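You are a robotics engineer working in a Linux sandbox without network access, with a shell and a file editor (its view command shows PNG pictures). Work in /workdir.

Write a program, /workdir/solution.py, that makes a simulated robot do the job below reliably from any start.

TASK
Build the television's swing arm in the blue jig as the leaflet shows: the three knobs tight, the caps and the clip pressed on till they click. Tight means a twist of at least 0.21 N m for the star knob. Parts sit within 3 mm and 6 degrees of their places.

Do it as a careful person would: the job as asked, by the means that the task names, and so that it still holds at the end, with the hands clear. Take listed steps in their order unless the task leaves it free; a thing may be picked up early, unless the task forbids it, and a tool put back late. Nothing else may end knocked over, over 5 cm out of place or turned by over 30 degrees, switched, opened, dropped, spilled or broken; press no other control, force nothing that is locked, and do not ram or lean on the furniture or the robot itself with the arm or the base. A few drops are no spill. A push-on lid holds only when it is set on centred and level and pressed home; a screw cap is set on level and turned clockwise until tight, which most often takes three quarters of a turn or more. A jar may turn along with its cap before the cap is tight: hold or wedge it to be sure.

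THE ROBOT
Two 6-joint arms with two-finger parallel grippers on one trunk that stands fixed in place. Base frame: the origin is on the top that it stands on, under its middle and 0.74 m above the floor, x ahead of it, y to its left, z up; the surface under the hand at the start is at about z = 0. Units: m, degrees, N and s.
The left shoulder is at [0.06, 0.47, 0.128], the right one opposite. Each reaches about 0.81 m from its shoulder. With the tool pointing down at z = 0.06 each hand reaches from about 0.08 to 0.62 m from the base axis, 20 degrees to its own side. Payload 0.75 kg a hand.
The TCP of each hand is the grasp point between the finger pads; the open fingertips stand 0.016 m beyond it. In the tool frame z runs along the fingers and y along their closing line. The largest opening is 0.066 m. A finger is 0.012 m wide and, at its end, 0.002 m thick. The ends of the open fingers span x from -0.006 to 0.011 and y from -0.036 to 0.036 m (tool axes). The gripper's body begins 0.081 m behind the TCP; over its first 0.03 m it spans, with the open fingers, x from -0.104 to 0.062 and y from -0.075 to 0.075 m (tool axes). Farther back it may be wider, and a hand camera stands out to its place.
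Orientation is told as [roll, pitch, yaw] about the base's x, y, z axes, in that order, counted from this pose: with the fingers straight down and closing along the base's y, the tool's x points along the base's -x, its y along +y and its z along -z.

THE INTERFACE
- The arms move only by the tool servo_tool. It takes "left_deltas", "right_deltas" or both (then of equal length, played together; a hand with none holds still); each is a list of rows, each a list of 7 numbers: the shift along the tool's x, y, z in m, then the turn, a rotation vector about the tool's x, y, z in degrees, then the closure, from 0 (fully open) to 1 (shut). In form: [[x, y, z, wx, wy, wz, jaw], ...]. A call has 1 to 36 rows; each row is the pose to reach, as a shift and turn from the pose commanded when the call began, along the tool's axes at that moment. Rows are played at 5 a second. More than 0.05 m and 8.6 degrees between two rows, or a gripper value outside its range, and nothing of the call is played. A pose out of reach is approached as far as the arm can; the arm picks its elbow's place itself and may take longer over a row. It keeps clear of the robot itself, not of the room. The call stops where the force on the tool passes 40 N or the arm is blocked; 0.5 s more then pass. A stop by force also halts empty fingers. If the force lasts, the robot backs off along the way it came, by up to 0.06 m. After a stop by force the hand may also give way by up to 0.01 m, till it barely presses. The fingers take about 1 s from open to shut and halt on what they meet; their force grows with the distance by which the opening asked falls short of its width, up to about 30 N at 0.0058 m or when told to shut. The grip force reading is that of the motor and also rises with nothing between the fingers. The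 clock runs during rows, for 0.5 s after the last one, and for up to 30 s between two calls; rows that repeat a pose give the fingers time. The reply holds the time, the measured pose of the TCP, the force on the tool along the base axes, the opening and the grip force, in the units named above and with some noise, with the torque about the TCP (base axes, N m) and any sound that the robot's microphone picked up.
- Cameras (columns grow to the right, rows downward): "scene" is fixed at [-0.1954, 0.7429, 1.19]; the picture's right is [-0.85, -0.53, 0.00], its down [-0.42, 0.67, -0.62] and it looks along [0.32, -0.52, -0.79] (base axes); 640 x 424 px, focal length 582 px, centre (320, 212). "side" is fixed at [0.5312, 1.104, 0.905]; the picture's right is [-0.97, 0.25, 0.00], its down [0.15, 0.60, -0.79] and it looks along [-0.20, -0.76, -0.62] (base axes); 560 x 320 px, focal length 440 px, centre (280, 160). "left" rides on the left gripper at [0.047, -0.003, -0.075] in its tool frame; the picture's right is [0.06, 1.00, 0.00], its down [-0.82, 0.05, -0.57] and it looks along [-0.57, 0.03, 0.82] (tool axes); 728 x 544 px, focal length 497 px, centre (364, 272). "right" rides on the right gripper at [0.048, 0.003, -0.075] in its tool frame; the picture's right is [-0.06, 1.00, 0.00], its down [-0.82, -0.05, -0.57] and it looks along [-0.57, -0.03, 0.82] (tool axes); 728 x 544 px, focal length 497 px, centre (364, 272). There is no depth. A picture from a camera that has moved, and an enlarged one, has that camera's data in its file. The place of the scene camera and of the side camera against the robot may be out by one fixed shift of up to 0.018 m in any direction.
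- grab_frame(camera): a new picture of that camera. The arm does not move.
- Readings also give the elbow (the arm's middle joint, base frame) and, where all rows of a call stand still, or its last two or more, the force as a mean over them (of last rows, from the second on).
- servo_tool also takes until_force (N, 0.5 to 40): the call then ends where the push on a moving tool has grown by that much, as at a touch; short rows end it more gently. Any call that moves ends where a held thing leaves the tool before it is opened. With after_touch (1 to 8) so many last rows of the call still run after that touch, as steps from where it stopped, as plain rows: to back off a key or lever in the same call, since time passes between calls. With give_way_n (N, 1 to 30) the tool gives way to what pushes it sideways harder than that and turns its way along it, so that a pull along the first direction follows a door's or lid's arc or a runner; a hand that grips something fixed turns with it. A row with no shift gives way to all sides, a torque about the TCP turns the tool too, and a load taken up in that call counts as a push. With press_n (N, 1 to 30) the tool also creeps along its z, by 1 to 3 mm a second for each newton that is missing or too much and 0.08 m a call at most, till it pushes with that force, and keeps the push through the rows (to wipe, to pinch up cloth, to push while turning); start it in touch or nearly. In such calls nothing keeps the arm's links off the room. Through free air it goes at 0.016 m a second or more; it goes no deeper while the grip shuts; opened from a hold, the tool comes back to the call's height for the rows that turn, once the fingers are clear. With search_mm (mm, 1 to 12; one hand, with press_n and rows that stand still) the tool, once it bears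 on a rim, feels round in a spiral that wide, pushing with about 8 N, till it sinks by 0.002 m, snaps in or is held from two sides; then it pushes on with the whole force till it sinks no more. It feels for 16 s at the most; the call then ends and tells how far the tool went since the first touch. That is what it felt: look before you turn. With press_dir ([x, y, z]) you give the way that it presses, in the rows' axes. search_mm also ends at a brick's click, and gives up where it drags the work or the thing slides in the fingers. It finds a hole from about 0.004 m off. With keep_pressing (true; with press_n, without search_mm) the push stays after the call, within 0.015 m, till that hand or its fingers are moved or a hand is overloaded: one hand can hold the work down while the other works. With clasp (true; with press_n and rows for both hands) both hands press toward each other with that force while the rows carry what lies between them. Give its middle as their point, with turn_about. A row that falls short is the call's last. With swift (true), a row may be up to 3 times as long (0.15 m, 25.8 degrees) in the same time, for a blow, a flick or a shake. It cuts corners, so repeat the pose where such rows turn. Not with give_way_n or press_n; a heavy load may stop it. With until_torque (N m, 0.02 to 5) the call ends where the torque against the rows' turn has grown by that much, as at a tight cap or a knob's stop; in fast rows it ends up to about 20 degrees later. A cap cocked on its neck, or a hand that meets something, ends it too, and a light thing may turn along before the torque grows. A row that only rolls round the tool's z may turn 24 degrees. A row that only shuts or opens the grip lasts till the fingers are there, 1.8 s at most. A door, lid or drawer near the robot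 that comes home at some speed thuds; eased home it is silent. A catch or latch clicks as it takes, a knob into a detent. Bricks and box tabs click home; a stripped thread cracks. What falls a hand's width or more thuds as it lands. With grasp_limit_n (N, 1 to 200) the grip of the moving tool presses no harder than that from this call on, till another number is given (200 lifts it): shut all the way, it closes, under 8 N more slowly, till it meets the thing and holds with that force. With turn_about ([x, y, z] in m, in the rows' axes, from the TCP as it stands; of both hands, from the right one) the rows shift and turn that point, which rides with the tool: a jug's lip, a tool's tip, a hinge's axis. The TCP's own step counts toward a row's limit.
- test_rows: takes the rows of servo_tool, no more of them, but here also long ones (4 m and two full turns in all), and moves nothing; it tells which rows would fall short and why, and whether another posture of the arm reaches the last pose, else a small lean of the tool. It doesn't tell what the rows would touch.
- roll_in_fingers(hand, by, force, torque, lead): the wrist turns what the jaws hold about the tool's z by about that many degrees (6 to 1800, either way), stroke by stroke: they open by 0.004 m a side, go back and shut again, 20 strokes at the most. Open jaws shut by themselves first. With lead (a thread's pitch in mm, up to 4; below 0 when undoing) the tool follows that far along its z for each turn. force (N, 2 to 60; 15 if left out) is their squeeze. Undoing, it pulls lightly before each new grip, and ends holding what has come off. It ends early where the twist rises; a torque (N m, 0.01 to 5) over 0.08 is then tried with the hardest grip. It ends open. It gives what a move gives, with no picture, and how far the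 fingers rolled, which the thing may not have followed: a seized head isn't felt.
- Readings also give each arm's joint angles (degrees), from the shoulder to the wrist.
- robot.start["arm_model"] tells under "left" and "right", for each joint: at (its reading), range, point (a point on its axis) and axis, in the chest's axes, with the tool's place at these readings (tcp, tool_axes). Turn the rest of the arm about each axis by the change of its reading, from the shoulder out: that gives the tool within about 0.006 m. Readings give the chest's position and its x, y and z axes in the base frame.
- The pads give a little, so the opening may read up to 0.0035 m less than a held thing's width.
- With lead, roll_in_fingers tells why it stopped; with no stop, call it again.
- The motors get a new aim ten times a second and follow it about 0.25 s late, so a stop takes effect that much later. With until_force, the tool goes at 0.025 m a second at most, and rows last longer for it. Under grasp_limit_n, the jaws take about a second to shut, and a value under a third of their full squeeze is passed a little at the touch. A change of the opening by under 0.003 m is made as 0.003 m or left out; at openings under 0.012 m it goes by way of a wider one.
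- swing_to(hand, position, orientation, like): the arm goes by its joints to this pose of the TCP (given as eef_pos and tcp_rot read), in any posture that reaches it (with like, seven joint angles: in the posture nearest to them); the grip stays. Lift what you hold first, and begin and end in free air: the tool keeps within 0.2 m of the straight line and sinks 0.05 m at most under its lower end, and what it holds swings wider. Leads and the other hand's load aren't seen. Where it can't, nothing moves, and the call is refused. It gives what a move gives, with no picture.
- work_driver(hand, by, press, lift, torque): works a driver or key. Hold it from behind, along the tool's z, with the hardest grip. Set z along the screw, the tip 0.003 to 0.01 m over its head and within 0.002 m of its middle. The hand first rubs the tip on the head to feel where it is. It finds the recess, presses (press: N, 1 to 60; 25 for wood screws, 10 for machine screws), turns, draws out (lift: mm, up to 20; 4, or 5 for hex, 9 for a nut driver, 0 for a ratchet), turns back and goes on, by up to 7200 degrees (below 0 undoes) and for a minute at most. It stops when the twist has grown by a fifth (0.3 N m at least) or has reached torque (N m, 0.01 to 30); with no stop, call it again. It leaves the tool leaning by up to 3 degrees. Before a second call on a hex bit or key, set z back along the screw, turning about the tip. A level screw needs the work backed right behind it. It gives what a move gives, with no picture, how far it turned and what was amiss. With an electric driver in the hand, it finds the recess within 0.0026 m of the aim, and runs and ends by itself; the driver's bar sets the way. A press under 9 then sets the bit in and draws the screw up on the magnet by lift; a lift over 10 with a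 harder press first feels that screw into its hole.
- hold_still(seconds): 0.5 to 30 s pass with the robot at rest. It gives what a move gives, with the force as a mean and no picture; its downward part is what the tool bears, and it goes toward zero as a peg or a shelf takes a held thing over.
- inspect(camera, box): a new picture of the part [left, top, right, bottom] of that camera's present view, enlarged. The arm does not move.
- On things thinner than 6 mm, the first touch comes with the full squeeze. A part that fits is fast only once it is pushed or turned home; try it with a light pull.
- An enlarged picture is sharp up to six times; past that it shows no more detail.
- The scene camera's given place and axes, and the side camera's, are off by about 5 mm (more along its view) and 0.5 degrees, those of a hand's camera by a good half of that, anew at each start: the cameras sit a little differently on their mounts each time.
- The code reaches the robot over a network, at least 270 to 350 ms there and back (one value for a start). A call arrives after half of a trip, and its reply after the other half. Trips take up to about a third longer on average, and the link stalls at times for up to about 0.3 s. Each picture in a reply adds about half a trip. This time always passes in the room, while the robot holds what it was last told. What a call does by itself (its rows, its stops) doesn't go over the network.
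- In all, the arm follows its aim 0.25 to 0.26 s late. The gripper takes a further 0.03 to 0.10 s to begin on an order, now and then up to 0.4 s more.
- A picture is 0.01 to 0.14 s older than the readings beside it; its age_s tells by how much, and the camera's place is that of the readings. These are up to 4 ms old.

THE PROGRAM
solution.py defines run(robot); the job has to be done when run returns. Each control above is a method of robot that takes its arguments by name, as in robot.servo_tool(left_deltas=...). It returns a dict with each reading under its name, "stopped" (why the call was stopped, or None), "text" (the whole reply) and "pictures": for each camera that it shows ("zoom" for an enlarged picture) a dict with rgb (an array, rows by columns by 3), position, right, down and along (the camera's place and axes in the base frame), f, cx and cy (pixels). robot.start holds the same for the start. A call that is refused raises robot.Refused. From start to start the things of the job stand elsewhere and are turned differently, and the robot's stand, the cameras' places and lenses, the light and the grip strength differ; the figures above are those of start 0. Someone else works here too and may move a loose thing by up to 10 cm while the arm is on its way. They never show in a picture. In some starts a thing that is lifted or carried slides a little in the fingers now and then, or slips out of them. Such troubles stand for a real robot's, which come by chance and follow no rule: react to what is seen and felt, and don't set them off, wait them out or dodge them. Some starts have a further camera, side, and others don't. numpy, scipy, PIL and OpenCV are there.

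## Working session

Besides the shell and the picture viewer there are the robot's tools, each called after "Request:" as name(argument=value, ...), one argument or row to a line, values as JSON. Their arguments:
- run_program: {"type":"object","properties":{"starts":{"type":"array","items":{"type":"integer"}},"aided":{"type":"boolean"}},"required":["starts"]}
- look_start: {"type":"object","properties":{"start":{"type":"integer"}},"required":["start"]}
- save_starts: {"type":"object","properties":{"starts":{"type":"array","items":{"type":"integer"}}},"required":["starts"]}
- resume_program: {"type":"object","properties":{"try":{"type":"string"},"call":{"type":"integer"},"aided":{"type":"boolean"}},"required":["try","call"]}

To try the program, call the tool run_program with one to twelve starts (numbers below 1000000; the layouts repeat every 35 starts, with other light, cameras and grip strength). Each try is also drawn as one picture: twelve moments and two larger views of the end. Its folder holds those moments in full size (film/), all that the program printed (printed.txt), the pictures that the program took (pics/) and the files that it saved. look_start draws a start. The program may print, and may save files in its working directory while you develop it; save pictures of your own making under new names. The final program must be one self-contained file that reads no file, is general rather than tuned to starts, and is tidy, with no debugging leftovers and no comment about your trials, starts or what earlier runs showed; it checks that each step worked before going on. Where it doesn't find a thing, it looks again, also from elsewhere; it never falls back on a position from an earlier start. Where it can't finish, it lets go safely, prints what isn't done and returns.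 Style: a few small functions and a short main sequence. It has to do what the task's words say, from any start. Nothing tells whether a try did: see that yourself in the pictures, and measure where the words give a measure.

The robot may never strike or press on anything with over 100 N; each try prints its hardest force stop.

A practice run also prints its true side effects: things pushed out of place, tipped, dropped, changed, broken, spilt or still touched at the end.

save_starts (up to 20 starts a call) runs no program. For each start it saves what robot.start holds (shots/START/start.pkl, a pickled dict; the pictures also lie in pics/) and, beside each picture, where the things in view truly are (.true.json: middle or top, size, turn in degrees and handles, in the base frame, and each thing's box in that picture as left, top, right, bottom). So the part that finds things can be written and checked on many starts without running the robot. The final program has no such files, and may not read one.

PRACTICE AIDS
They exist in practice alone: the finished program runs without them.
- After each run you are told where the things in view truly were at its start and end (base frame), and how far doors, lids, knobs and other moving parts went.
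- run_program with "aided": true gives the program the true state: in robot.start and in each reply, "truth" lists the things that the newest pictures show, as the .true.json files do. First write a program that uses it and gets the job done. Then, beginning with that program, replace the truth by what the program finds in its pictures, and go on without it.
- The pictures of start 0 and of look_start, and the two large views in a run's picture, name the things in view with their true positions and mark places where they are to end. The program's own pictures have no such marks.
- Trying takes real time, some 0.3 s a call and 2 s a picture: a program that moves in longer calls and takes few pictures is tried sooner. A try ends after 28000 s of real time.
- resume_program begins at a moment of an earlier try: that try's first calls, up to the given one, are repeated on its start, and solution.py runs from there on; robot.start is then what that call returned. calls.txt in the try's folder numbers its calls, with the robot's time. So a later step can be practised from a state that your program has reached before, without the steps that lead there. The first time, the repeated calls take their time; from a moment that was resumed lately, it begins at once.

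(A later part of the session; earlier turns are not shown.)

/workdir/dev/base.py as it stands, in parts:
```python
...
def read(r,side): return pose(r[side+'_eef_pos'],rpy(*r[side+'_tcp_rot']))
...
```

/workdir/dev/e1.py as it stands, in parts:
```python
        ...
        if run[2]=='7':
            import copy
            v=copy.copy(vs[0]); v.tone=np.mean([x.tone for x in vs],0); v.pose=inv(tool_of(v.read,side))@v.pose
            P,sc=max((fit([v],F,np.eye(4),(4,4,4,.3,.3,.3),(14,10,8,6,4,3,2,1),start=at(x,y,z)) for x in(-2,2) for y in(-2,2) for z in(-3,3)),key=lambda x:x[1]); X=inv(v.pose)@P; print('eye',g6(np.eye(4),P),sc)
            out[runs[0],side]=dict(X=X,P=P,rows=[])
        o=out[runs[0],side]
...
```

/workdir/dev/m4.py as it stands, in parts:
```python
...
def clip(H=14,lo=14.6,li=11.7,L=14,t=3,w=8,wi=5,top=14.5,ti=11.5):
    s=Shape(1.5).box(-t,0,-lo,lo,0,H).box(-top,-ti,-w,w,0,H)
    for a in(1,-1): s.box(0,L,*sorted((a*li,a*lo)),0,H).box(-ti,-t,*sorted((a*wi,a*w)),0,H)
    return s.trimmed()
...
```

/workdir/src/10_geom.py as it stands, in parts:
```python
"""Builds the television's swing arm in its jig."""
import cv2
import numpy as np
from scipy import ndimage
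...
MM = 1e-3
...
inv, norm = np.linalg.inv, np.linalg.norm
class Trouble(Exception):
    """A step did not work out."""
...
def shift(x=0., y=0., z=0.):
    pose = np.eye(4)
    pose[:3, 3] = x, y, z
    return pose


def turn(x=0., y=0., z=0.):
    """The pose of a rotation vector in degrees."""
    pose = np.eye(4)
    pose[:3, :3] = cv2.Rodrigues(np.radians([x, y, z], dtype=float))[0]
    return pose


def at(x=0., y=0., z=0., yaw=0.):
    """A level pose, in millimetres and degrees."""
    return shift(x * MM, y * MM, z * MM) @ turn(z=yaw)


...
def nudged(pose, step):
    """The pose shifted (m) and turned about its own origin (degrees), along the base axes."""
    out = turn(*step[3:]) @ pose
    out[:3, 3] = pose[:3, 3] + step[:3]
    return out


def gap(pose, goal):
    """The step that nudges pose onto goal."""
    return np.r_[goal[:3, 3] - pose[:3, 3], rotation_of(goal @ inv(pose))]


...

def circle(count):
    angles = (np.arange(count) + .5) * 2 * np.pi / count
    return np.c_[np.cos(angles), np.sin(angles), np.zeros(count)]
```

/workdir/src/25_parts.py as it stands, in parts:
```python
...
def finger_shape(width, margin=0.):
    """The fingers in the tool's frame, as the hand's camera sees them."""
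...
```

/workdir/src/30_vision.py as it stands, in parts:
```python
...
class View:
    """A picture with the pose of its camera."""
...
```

```bash
cd /workdir
cat > src/40_hand.py <<'EOF'
# ---------------------------------------------------------------- the arms

DOWN = turn(y=180)
TIP = at(4, 0, 15.5)
OPEN = .066
UPPER_ARM, FOREARM, WRIST = (.05955, .3), .3, .1997
JOINT_RANGE = np.array([[-140, -75, 24, -165, 12, -170], [140, 66, 160, 165, 122, 170]])
TRAIL = np.array([[.2, 1.2, .3, .2, .75, .15], [-.2, -.1, -.4, -.2, .2, -.15]])  # turning back, turning on
JOINT_STEP = np.array([5., 3.5, 5., 8., 8., 8.])


def forward(joints):
    """The tool's pose from the shoulder."""
    waist, shoulder, elbow, roll, bend, twist = joints
    return (turn(z=waist) @ turn(y=shoulder) @ shift(UPPER_ARM[0], 0, UPPER_ARM[1]) @ turn(y=elbow - 90)
            @ shift(FOREARM) @ turn(x=roll) @ turn(y=bend) @ turn(x=twist) @ shift(WRIST) @ turn(y=90))


def inverse(pose):
    """The joint angles for a tool pose from the shoulder; out of reach, the elbow comes out straight."""
    wrist = pose[:3, 3] - WRIST * pose[:3, 2]
    upper, crank, span = np.hypot(*UPPER_ARM), np.arctan2(*UPPER_ARM), norm(wrist)
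    spread = np.arccos(np.clip([(upper ** 2 + span ** 2 - FOREARM ** 2) / (2 * upper * span),
                                (upper ** 2 + FOREARM ** 2 - span ** 2) / (2 * upper * FOREARM)], -1, 1))
    waist, shoulder, elbow = np.degrees([np.arctan2(wrist[1], wrist[0]),
                                         np.arctan2(norm(wrist[:2]), wrist[2]) - spread[0] - crank,
                                         np.pi - spread[1] + crank])
    rest = turn(y=90 - shoulder - elbow) @ turn(z=-waist) @ pose
    return np.r_[waist, shoulder, elbow, np.degrees([np.arctan2(rest[1, 2], -rest[2, 2]),
                                                     np.arccos(np.clip(rest[0, 2], -1, 1)),
                                                     np.arctan2(rest[0, 1], -rest[0, 0])])]


class Hand:
    """One arm. Poses are true ones: the readings put right by the arm's flaws and by the last sight of the jig."""

    def __init__(self, robot, side):
        self.robot, self.side = robot, side
        self.shoulder = np.add(robot.start["chest position"], robot.start["arm_model"][side]["point"][1])
        self.flaws, self.drift = np.zeros(9), np.eye(4)
        self.part = self.held = None
        self.opening = OPEN
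        self.note(robot.start)
        self.aim = self.joints - (0, 0, 0, 0, .4, 0)
        picture = robot.grab_frame(camera=side)["pictures"][side]
        self.eye = self.mount = inv(shift(*self.shoulder) @ forward(self.joints)) @ View(picture).pose

    def note(self, reply):
        pose = shift(*(reply[self.side + "_eef_pos"] - self.shoulder))
        pose[:3, :3] = Rotation.from_euler("xyz", reply[self.side + "_tcp_rot"], degrees=True).as_matrix()
        self.joints, self.width = inverse(pose @ DOWN), reply[self.side + "_width"]
        self.force = np.array(reply[self.side + "_ft_force"])
        return reply

    def pose_at(self, joints):
        return self.drift @ shift(*(self.shoulder + self.flaws[6:] * MM)) @ forward(joints + self.flaws[:6])

    def joints_for(self, pose):
        return inverse(shift(*-(self.shoulder + self.flaws[6:] * MM)) @ inv(self.drift) @ pose) - self.flaws[:6]

    @property
    def pose(self):
        return self.pose_at(self.joints)

    def leeway(self, pose):
        """The degrees left to the nearest joint limit at this pose; below zero it is out of reach."""
        joints = self.joints_for(pose)
        return min((joints - JOINT_RANGE[0]).min(), (JOINT_RANGE[1] - joints).min())

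    def look(self):
        view = View(self.robot.grab_frame(camera=self.side)["pictures"][self.side])
        view.joints = self.joints = inverse(shift(*-self.shoulder) @ view.pose @ inv(self.mount))
        view.fingers = finger_shape(self.width, .8)
        return self.placed(view)

    def placed(self, view):
        """Gives a picture of this hand the camera pose that is now believed in."""
        tool = self.pose_at(view.joints)
        view.pose, view.screens = tool @ self.eye, [(view.fingers, tool)]
        return view

    def play(self, aims, **options):
        """One call of servo_tool through these joint angles."""
        back = inv(forward(self.aim))
        rows = [[*gap(np.eye(4), back @ forward(aim)).tolist(), float(1 - self.opening / OPEN)] for aim in aims]
        reply = self.note(self.robot.servo_tool(**{self.side + "_deltas": rows}, **options))
        self.aim = self.joints if reply["stopped"] else aims[-1]
        return reply

    def line(self, start, goal):
        count = int(max(abs(gap(start, goal)) / ([.015] * 3 + [5] * 3))) + 1
        return [self.joints_for(nudged(start, gap(start, goal) * k / count)) for k in range(1, count + 1)]

    def rows_along(self, route, pace):
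        """Aims that lead through the route's joint angles, easing in and out, and ahead of the joints' friction."""
        route = np.array([self.joints, *route])
        leads = [self.aim - self.joints]
        for step in np.diff(route, axis=0):
            share = np.minimum(abs(step) / .3, 1)
            leads.append(leads[-1] * (1 - share) - share * np.where(step > 0, TRAIL[1], TRAIL[0]))
        aims = route + leads
        poses = [forward(aim) for aim in aims]
        steps = np.array([gap(a, b) for a, b in zip(poses, poses[1:])])
        cost = np.c_[abs(np.diff(aims, axis=0)) / JOINT_STEP, norm(steps[:, :3], axis=1) / .042,
                     norm(steps[:, 3:], axis=1) / 7.8].max(1) + 1e-6
        ease = np.arange(int(cost.sum() / pace + min(2.9, 1 + cost.sum() / pace))) + 1
        speeds = np.minimum(np.minimum(ease, ease[::-1]), 2.5)
        marks = np.cumsum(speeds) / speeds.sum() * cost.sum()
        return np.array([np.interp(marks, np.r_[0, np.cumsum(cost)], column) for column in aims.T]).T, leads[-1]

    def follow(self, route, pace=1., free=True):
        """Goes through the route; tells whether no stop came. A free move also shows where the aim truly lies."""
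        aims, lead = self.rows_along(route, pace)
        for first in range(0, len(aims), 21):
            if self.play(aims[first:first + 21])["stopped"]:
                return False
        if free:
            driven = np.isclose(-lead, TRAIL, atol=.02).any(0) & (np.ptp(aims, axis=0) > 1.5)
            within = np.clip(self.aim, self.joints - TRAIL[0] - .3, self.joints - TRAIL[1] + .3)
            self.aim = np.where(driven, self.joints + lead, within)
        return True

    def glide(self, goal, pace=.5, free=True):
        """Goes straight to the pose."""
        if self.leeway(goal) < -4:
            raise Trouble(f"the {self.side} hand does not reach")
        return self.follow(self.line(self.pose, goal), pace, free)

    def trim(self, goal, point, within, tries=8):
        """Brings a point of the tool over its place at the goal, by the wrist, whose joints stick least."""
        for _ in range(tries):
            error = gap(self.pose @ point, goal @ point) / ([MM] * 3 + [1] * 3)
            if norm(error[:2]) < within and abs(error[5]) < 2 * within:
                break
            if norm(error[:2]) > 3:
                self.glide(goal)
                continue
            slopes = np.array([gap(self.pose @ point, self.pose_at(self.joints + step) @ point)
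                               for step in np.eye(6)[3:]]).T[[0, 1, 5]] / [[MM], [MM], [1]]
            step = np.r_[0, 0, 0, np.linalg.solve(slopes.T @ slopes + .05 * np.eye(3), slopes.T @ error[[0, 1, 5]])]
            self.play([self.aim + step + np.clip(step, -.04, .04)])

    def set_jaws(self, opening, **options):
        self.opening = min(max(opening, 0.), OPEN)
        self.play([self.aim], **options)
        return self.width


EOF
cat > src/50_calibrate.py <<'EOF'
# ---------------------------------------------------------------- getting to know the arms

SURVEY = [(.30, -28, 0, 0), (.33, 30, 0, 0), (.27, 55, 75, 0), (.36, 15, 160, 0), (.33, -35, -140, 0),
          (.27, -75, 0, 0), (.36, -55, 0, 0), (.46, -72, 0, 0), (.46, -62, 60, 0), (.47, -42, -50, 0)]


def survey(hand):
    """Pictures of the hand's side of the bench from high up."""
    side, views = np.sign(hand.shoulder[1]), []
    for reach, bearing, twist, lean in SURVEY:
        goal = (shift(*hand.shoulder[:2], .26) @ turn(z=side * bearing) @ shift(reach) @ turn(z=side * twist)
                @ turn(y=lean) @ DOWN)
        for pace in (1, .5, .3):
            if hand.follow(np.linspace(hand.joints, hand.joints_for(goal), 13)[1:], pace):
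                break
        views.append(hand.look())
    return views


def find_eye(hand, views):
    """Sets the camera's place on the hand by the open fingers, which stand out in the mean of the views."""
    mean = copy.copy(views[0])
    mean.tone, mean.pose, mean.screens = np.mean([view.tone for view in views], 0), hand.mount, []
    fingers = finger_shape(OPEN)
    fits = [fit([mean], fingers, np.eye(4), (4, 4, 4, .3, .3, .3), (14, 10, 8, 6, 4, 3, 2, 1), at(x, y, z))
            for x in (-2, 2) for y in (-2, 2) for z in (-4, 0, 4)]
    hand.eye = inv(max(fits, key=second)[0]) @ hand.mount


EOF
python3 - <<'EOF'
s=open('/workdir/src/10_geom.py').read()
s=s.replace("import cv2\n","import copy\n\nimport cv2\n").replace("def circle(count):","def second(pair):\n    return pair[1]\n\n\ndef circle(count):")
open('/workdir/src/10_geom.py','w').write(s)
EOF
cat > dev/build.sh <<'EOF'
#!/bin/bash
# build.sh [extra files...]  -> solution.py
cd /workdir && cat src/*.py "$@" > solution.py && python3 -c "import ast;ast.parse(open('solution.py').read())"
EOF
chmod +x dev/build.sh; cat > dev/t_survey.py <<'EOF'
def run(robot):
    import pickle
    hands=[Hand(robot,s) for s in('left','right')]; out={}
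    for h in hands: h.follow(np.linspace(h.joints,h.joints_for(shift(.36,h.shoulder[1],.26)@DOWN),13)[1:],.7)
    for h in hands:
        vs=survey(h); h.follow(np.linspace(h.joints,h.joints_for(shift(.36,h.shoulder[1],.26)@DOWN),13)[1:],.7)
        out[h.side]=dict(mount=h.mount,views=[(cv2.imencode('.png',v.rgb)[1],v.joints) for v in vs])
    pickle.dump((out,robot.start['truth']),open('survey.pkl','wb'))
EOF
dev/build.sh dev/t_survey.py
```

```text
(no output)
```

Request:
run_program(
  starts=[16,26],
  aided=true,
)

```text
start 16: the program ran to its end; ended at 109 s after 50 calls; force stops 0; side effects: none; picture: runs/010_start16/film.png
truly, at the start (base frame, m): nylon washer middle [0.272, -0.35, 0.02], turned 92.0 degrees; flanged bush middle [0.634, -0.376, 0.012], turned 40.0 degrees; long arm middle [0.128, 0.175, 0.035], turned 167.0 degrees; steel washer middle [0.336, -0.348, 0.02], turned 92.0 degrees; nylon washer middle [0.274, -0.414, 0.02], turned 92.0 degrees; flanged bush middle [0.498, -0.306, 0.012], turned -111.0 degrees; short arm middle [0.349, 0.38, 0.035], turned -48.0 degrees; steel washer middle [0.338, -0.412, 0.02], turned 92.0 degrees; nylon washer middle [0.276, -0.478, 0.02], turned 92.0 degrees; flanged bush middle [0.375, -0.256, 0.012], turned 7.0 degrees; swivel head middle [0.098, 0.296, 0.02], turned 54.0 degrees; steel washer middle [0.34, -0.476, 0.02], turned 92.0 degrees; television plate middle [0.499, 0.307, 0.017], turned 40.0 degrees; star knob middle [0.433, -0.4, 0.009], turned -13.0 degrees; star knob middle [0.19, -0.41, 0.009], turned 169.0 degrees; star knob middle [0.444, -0.129, 0.009], turned 108.0 degrees
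truly, at the end (base frame, m): nylon washer middle [0.272, -0.35, 0.02], turned 92.0 degrees; flanged bush middle [0.634, -0.376, 0.012], turned 40.0 degrees; long arm middle [0.128, 0.175, 0.035], turned 167.0 degrees; steel washer middle [0.336, -0.348, 0.02], turned 92.0 degrees; nylon washer middle [0.274, -0.414, 0.02], turned 92.0 degrees; flanged bush middle [0.498, -0.306, 0.012], turned -111.0 degrees; short arm middle [0.349, 0.38, 0.035], turned -48.0 degrees; steel washer middle [0.338, -0.412, 0.02], turned 92.0 degrees; nylon washer middle [0.276, -0.478, 0.02], turned 92.0 degrees; flanged bush middle [0.375, -0.256, 0.012], turned 7.0 degrees; swivel head middle [0.098, 0.296, 0.02], turned 54.0 degrees; steel washer middle [0.34, -0.476, 0.02], turned 92.0 degrees; television plate middle [0.499, 0.307, 0.017], turned 40.0 degrees; star knob middle [0.433, -0.4, 0.009], turned -13.0 degrees; star knob middle [0.19, -0.41, 0.009], turned 169.0 degrees; star knob middle [0.444, -0.129, 0.009], turned 108.0 degrees

start 26: the program ran to its end; ended at 122 s after 52 calls; force stops 0; side effects: none; picture: runs/010_start26/film.png
truly, at the start (base frame, m): nylon washer middle [0.276, -0.217, 0.02], turned 83.0 degrees; flanged bush middle [0.486, 0.021, 0.012], turned -68.0 degrees; long arm middle [0.242, 0.571, 0.035], turned 79.0 degrees; steel washer middle [0.34, -0.224, 0.02], turned 83.0 degrees; nylon washer middle [0.269, -0.28, 0.02], turned 83.0 degrees; flanged bush middle [0.277, -0.459, 0.012], turned 155.0 degrees; short arm middle [0.093, 0.1, 0.035], turned 20.0 degrees; steel washer middle [0.333, -0.287, 0.02], turned 83.0 degrees; nylon washer middle [0.262, -0.344, 0.02], turned 83.0 degrees; flanged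 bush middle [0.157, -0.133, 0.012], turned 15.0 degrees; swivel head middle [0.419, 0.578, 0.02], turned 14.0 degrees; steel washer middle [0.325, -0.351, 0.02], turned 83.0 degrees; television plate middle [0.431, 0.458, 0.013], turned 178.0 degrees; star knob middle [0.139, -0.225, 0.009], turned -121.0 degrees; star knob middle [0.508, -0.196, 0.009], turned -78.0 degrees; star knob middle [0.428, -0.431, 0.009], turned -32.0 degrees
truly, at the end (base frame, m): nylon washer middle [0.276, -0.217, 0.02], turned 83.0 degrees; flanged bush middle [0.486, 0.021, 0.012], turned -68.0 degrees; long arm middle [0.242, 0.571, 0.035], turned 79.0 degrees; steel washer middle [0.34, -0.224, 0.02], turned 83.0 degrees; nylon washer middle [0.269, -0.28, 0.02], turned 83.0 degrees; flanged bush middle [0.277, -0.459, 0.012], turned 155.0 degrees; short arm middle [0.093, 0.1, 0.035], turned 20.0 degrees; steel washer middle [0.333, -0.287, 0.02], turned 83.0 degrees; nylon washer middle [0.262, -0.344, 0.02], turned 83.0 degrees; flanged bush middle [0.157, -0.133, 0.012], turned 15.0 degrees; swivel head middle [0.419, 0.578, 0.02], turned 14.0 degrees; steel washer middle [0.325, -0.351, 0.02], turned 83.0 degrees; television plate middle [0.431, 0.458, 0.013], turned 178.0 degrees; star knob middle [0.139, -0.225, 0.009], turned -121.0 degrees; star knob middle [0.508, -0.196, 0.009], turned -78.0 degrees; star knob middle [0.428, -0.431, 0.009], turned -32.0 degrees
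```

```bash
cd /workdir && ls && wc -l src/* dev/* 2>/dev/null
```

```text
dev
pics
runs
shots
solution.py
src
start0
view
     80 src/10_geom.py
    110 src/20_shape.py
    106 src/25_parts.py
    129 src/30_vision.py
    148 src/40_hand.py
     29 src/50_calibrate.py
      0 dev/__pycache__
     76 dev/base.py
      3 dev/build.sh
      0 dev/cams7.pkl
     45 dev/e1.py
     18 dev/e2.py
     20 dev/e3.py
   1657 dev/err.pkl
     56 dev/lib.py
     26 dev/m1.py
     25 dev/m2.py
     32 dev/m3.py
     51 dev/m4.py
     52 dev/m5.py
     32 dev/m6.py
     13 dev/mont.py
      8 dev/t_survey.py
   2716 total
```

```bash
cd /workdir && cat src/10_geom.py src/20_shape.py src/25_parts.py
```

```text
"""Builds the television's swing arm in its jig."""
import copy

import cv2
import numpy as np
from scipy import ndimage
from scipy.optimize import least_squares
from scipy.spatial import ConvexHull
from scipy.spatial.transform import Rotation

MM = 1e-3
UP = np.array([0., 0., 1.])
inv, norm = np.linalg.inv, np.linalg.norm


class Trouble(Exception):
    """A step did not work out."""


# ---------------------------------------------------------------- poses

def shift(x=0., y=0., z=0.):
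    pose = np.eye(4)
    pose[:3, 3] = x, y, z
    return pose


def turn(x=0., y=0., z=0.):
    """The pose of a rotation vector in degrees."""
    pose = np.eye(4)
    pose[:3, :3] = cv2.Rodrigues(np.radians([x, y, z], dtype=float))[0]
    return pose


def at(x=0., y=0., z=0., yaw=0.):
    """A level pose, in millimetres and degrees."""
    return shift(x * MM, y * MM, z * MM) @ turn(z=yaw)


def carry(pose, points):
    return points @ pose[:3, :3].T + pose[:3, 3]


def rotation_of(pose):
    return Rotation.from_matrix(pose[:3, :3]).as_rotvec(degrees=True)


def yaw_of(pose):
    return np.degrees(np.arctan2(pose[1, 0], pose[0, 0]))


def nudged(pose, step):
    """The pose shifted (m) and turned about its own origin (degrees), along the base axes."""
    out = turn(*step[3:]) @ pose
    out[:3, 3] = pose[:3, 3] + step[:3]
    return out


def gap(pose, goal):
    """The step that nudges pose onto goal."""
    return np.r_[goal[:3, 3] - pose[:3, 3], rotation_of(goal @ inv(pose))]


def unit(vectors):
    return vectors / (norm(vectors, axis=-1, keepdims=True) + 1e-12)


def wrapped(angle, period=360.):
    return (angle + period / 2) % period - period / 2


def second(pair):
    return pair[1]


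def circle(count):
    angles = (np.arange(count) + .5) * 2 * np.pi / count
    return np.c_[np.cos(angles), np.sin(angles), np.zeros(count)]


# ---------------------------------------------------------------- shapes

class Shape:
    """The edges of a thing and the convex solids that hide them. It is drawn up in millimetres."""

    def __init__(self, spacing=2.):
        self.spacing = spacing
        self.edges, self.marks = np.zeros((0, 6)), np.zeros((0, 6))
        self.flanks = np.zeros((0, 7))
        self.solids = []

    def _add(self, points, tangents, frame, drawn):
        rows = np.c_[carry(frame, points * MM), unit(tangents) @ frame[:3, :3].T]
        if drawn:
            self.marks = np.r_[self.marks, rows]
        else:
            self.edges = np.r_[self.edges, rows]

    def _along(self, a, b):
        count = int(norm(b - a) / self.spacing + .37) + 1
        return a + np.outer((np.arange(count) + .5) / count, b - a), np.tile(b - a, (count, 1))

    def path(self, corners, frame=np.eye(4), drawn=True):
        corners = np.array(corners, float)
        for a, b in zip(corners, corners[1:]):
            self._add(*self._along(a, b), frame, drawn)
        return self

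    def ring(self, radius, z, frame=np.eye(4), drawn=True):
        spokes = circle(max(12, int(6.3 * radius / self.spacing)))
        self._add(spokes * radius + UP * z, np.cross(UP, spokes), frame, drawn)
        return self

    def solid(self, outline, low, high, frame=np.eye(4)):
        """An upright body on a convex, counter-clockwise outline."""
        corners = np.array(outline, float)[:, :2]
        sides = np.roll(corners, -1, 0) - corners
        normals = np.r_[unit(np.c_[sides[:, 1], -sides[:, 0], 0 * sides[:, 0]]), [UP, -UP]]
        offsets = np.r_[(normals[:-2, :2] * corners).sum(1), high, -low] * MM
        self.solids.append(np.c_[normals, -offsets] @ inv(frame))
        return self

    def hull(self, corners):
        self.solids.append(np.unique(ConvexHull(np.array(corners) * MM).equations.round(7), axis=0))
        return self

    def prism(self, outline, low, high, frame=np.eye(4)):
        for z in (low, high):
            self.path([(*corner, z) for corner in [*outline, outline[0]]], frame, False)
        for corner in outline:
            self.path([(*corner, low), (*corner, high)], frame, False)
        return self.solid(outline, low, high, frame)

    def box(self, x0, x1, y0, y1, low, high, frame=np.eye(4)):
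        return self.prism([(x0, y0), (x1, y0), (x1, y1), (x0, y1)], low, high, frame)

    def rod(self, radius, low, high, frame=np.eye(4)):
        centres, axes = self._along(UP * low, UP * high)
        rows = np.c_[carry(frame, centres * MM), unit(axes) @ frame[:3, :3].T, [radius * MM] * len(axes)]
        self.flanks = np.r_[self.flanks, rows]
        self.ring(radius, low, frame, False).ring(radius, high, frame, False)
        return self.solid(circle(20 if radius > 9 else 12) * radius * 1.01, low, high, frame)

    def join(self, other, pose=np.eye(4)):
        for name in ("edges", "marks", "flanks"):
            rows = getattr(other, name)
            rows = np.c_[carry(pose, rows[:, :3]), rows[:, 3:6] @ pose[:3, :3].T, rows[:, 6:]]
            setattr(self, name, np.r_[getattr(self, name), rows])
        self.solids += [planes @ inv(pose) for planes in other.solids]
        return self

    def _planes(self):
        return np.concatenate(self.solids), np.cumsum([0] + [len(planes) for planes in self.solids[:-1]])

    def distance(self, points):
        """About how far the points lie outside the shape."""
        planes, starts = self._planes()
        return np.maximum.reduceat(points @ planes[:, :3].T + planes[:, 3], starts, -1).min(-1)

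    def trimmed(self):
        """Drops the edges that are buried in the shape or flush with its faces."""
        points, tangents = self.edges[:, None, :3], self.edges[:, None, 3:]
        across = unit(np.cross(tangents, [.31, .57, .76]))
        spokes = circle(16) * .7 * MM
        around = points + spokes[:, :1] * across + spokes[:, 1:2] * np.cross(tangents, across)
        inside = (self.distance(around) < 1e-6).sum(1)
        self.edges = self.edges[(abs(inside - 8) > 1) & (inside < 15)]
        return self

    def hides(self, eye, points):
        planes, starts = self._planes()
        room = -(planes[:, :3] @ eye + planes[:, 3] + .25 * MM).astype(np.float32)
        rate = ((points - eye) @ planes[:, :3].T + 1e-12).astype(np.float32)
        share = room / rate
        enter = np.maximum.reduceat(np.where(rate < 0, share, 0), starts, 1)
        leave = np.minimum.reduceat(np.where(rate > 0, share, 1), starts, 1)
        return (enter < np.minimum(leave, 1)).any(1)

    def outline(self, eye):
        """Points and tangents of all its lines as seen from the eye, hidden or not."""
        centres, axes, radii = self.flanks[:, :3], self.flanks[:, 3:6], self.flanks[:, 6:]
        aside = np.cross(axes, eye - centres)
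        lean = np.minimum(radii / (norm(aside, axis=1, keepdims=True) + 1e-9), 1)
        aside = unit(aside)
        middle, half = centres + radii * lean * np.cross(aside, axes), radii * np.sqrt(1 - lean ** 2) * aside
        seen = lean[:, 0] < 1
        rows = np.r_[self.edges, self.marks, np.c_[middle + half, axes][seen], np.c_[middle - half, axes][seen]]
        return rows[:, :3], rows[:, 3:]


# ---------------------------------------------------------------- the things
# A part's origin lies on the face that it sits on, with z up as it is built in.

SIDEWAYS = turn(z=90) @ turn(x=90)
WASHER, FLANGE, LINK, POST = 4, 3, 22, 48.5
FIRST_SEAT = at(z=33, yaw=-14)
NEXT_SEAT = {"long arm": at(140, 0, LINK, 40), "short arm": at(110, 0, LINK, -76)}
STUDS, STUD_GAP, TAB = at(47, 0, LINK), 19, 5
SHEET, SHEET_MIDDLE = 3, at(16.5, 0, 8)
CLIP_SEAT = at(70, 0, LINK)


def with_post(shape, seat):
    return shape.rod(5.9, 0, 27.5, seat).rod(3.8, 27.5, POST - .5, seat)


def jig_shape():
    shape = Shape(3).box(-64.6, 325, -82.9, 56.4, 0, 11.3).box(-64.6, -49.6, -47.5, 47.5, 11.3, 81)
    shape.box(-49.6, -45, -38, 38, 14, 78).box(-45, 0, -17.7, 17.7, 11.3, 33).rod(17.7, 11.3, 33)
    for x in (-30, 310.6):
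        for y in (-69.7, 47.1):
            shape.rod(4.3, 11.3, 14.1, at(x, y))
    frame = FIRST_SEAT
    for link, out in (("long arm", 118.3), ("short arm", 88.4), ("swivel head", 27.2)):
        frame = frame @ at(z=WASHER + FLANGE)
        shape.box(-4.75, 4.75, -18.8, 18.8, 11.3 - frame[2, 3] / MM, 0, frame @ at(out))
        for side in (0, 180):
            horn = [(12.9, 0), (18.8, 0), (18.8, 11.2), (16, 11.2), (12.9, 6.2)]
            shape.prism(horn, -4.75, 4.75, frame @ at(out, yaw=side) @ SIDEWAYS)
        frame = frame @ NEXT_SEAT.get(link, np.eye(4))
    return with_post(shape, FIRST_SEAT).trimmed()


def link_shape(length):
    shape = Shape(2.5).rod(16.9, 0, LINK).rod(16.9, 0, LINK, at(length)).box(0, length, -11.7, 11.7, 0, LINK)
    return with_post(shape.ring(9.05, LINK), at(length, z=LINK)).trimmed()


def head_shape():
    shape = Shape().rod(16.95, 0, LINK).box(0, 40, -11.7, 11.7, 0, LINK).box(37, 58, -27.8, 27.8, 0, LINK - .5)
    for y in (STUD_GAP, -STUD_GAP):
        shape.rod(3.9, -.5, 16, STUDS @ at(y=y))
    return shape.ring(9.15, LINK).trimmed()


def knob_shape():
    shape = Shape(1.5).solid(circle(12) * 15, 4, 15).ring(6.2, 17).ring(4.2, 17)
    angles = np.linspace(0, 2 * np.pi, 61)
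    radii = 15.5 + 1.2 * np.cos(6 * angles)
    for z in (4, 15):
        shape.path(np.c_[radii * np.cos(angles), radii * np.sin(angles), z + 0 * angles])
    return shape


def plate_shape():
    shape = Shape(2.5).box(-SHEET / 2, SHEET / 2, -57, 57, -48, 48, SHEET_MIDDLE).box(-8, 15, -28, 28, 0, TAB)
    for side in (1, -1):
        for end in (1, -1):
            shape.ring(4.4, TAB * (end > 0), at(y=side * STUD_GAP))
            for face in (1, -1):
                shape.ring(2.1, face * SHEET / 2, SHEET_MIDDLE @ at(0, 37.5 * side, 37.5 * end) @ SIDEWAYS)
    return shape.trimmed()


def clip_shape():
    shape = Shape(1.5).box(-7.6, 7.6, -15.4, 15.4, 0, 2.9).box(-7.6, 7.6, -8.8, 8.8, 11, 13.9)
    for side in (0, 180):
        shape.box(-7.6, 7.6, 12.6, 15.4, -13.5, 0, at(yaw=side)).box(-7.6, 7.6, 5.7, 8.8, 2.9, 11, at(yaw=side))
    return shape.trimmed()


def rack_shape():
    shape = Shape(3).box(-40, 16, -60, 60, 0, 5.8)
    return shape.box(2, 6.8, -60, 60, 5.8, 22.7).box(-6.8, -2, -60, 60, 5.8, 22.7).trimmed()


def leaflet_shape():
    shape = Shape(5).box(0, 3, -210, 210, 0, 297, at(z=3) @ turn(y=31))
    return shape.solid([(0, -210), (160, -210), (160, 210), (0, 210)], 0, 2)


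def finger_shape(width, margin=0.):
    """The fingers in the tool's frame, as the hand's camera sees them."""
    shape = Shape(1.5)
    for side in (1, -1):
        corners = np.array([(16, 17.8, -20.5), (8.9, 1.6, 15.5), (8.9, 0, 15.5), (-1, 0, 15.5), (-22.9, 6.2, -44.5),
                            (-34, 9, -75), (-34, 43, -75), (27, 43, -75), (27, 9, -75)])
        knuckle = np.array([(x, y, z) for x, z in ((15, -28), (24, -35), (26, -48), (15, -80)) for y in (4, 60)])
        corners, knuckle = ((points + (0, width / 2 / MM, 0)) * (1, side, 1) for points in (corners, knuckle))
        shape.path(corners[:5]).path(corners[[2, 3, 2, 3]])
        for points in (corners, knuckle):
            shape.hull(np.concatenate([points + margin * step for step in np.r_[np.eye(3), -np.eye(3)]]))
    return shape


SHAPES = {
    "jig": jig_shape(), "rack": rack_shape(), "leaflet": leaflet_shape(),
    "board": Shape(3).box(-94.8, 94.8, -55.9, 55.9, 0, 7.6),
    "long arm": link_shape(140), "short arm": link_shape(110), "swivel head": head_shape(),
    "nylon washer": Shape(1.5).rod(16, 0, WASHER).ring(6.3, WASHER),
    "steel washer": Shape(1.5).rod(15, 0, WASHER).ring(4.35, WASHER),
    "bush": Shape(1.5).rod(14, 0, 2.8).rod(8.73, 2.8, 22.8).ring(6.2, 22.8).trimmed(),
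    "knob": knob_shape(), "plate": plate_shape(), "cap": Shape(1.2).rod(7.3, 0, 12.8), "clip": clip_shape(),
}
```

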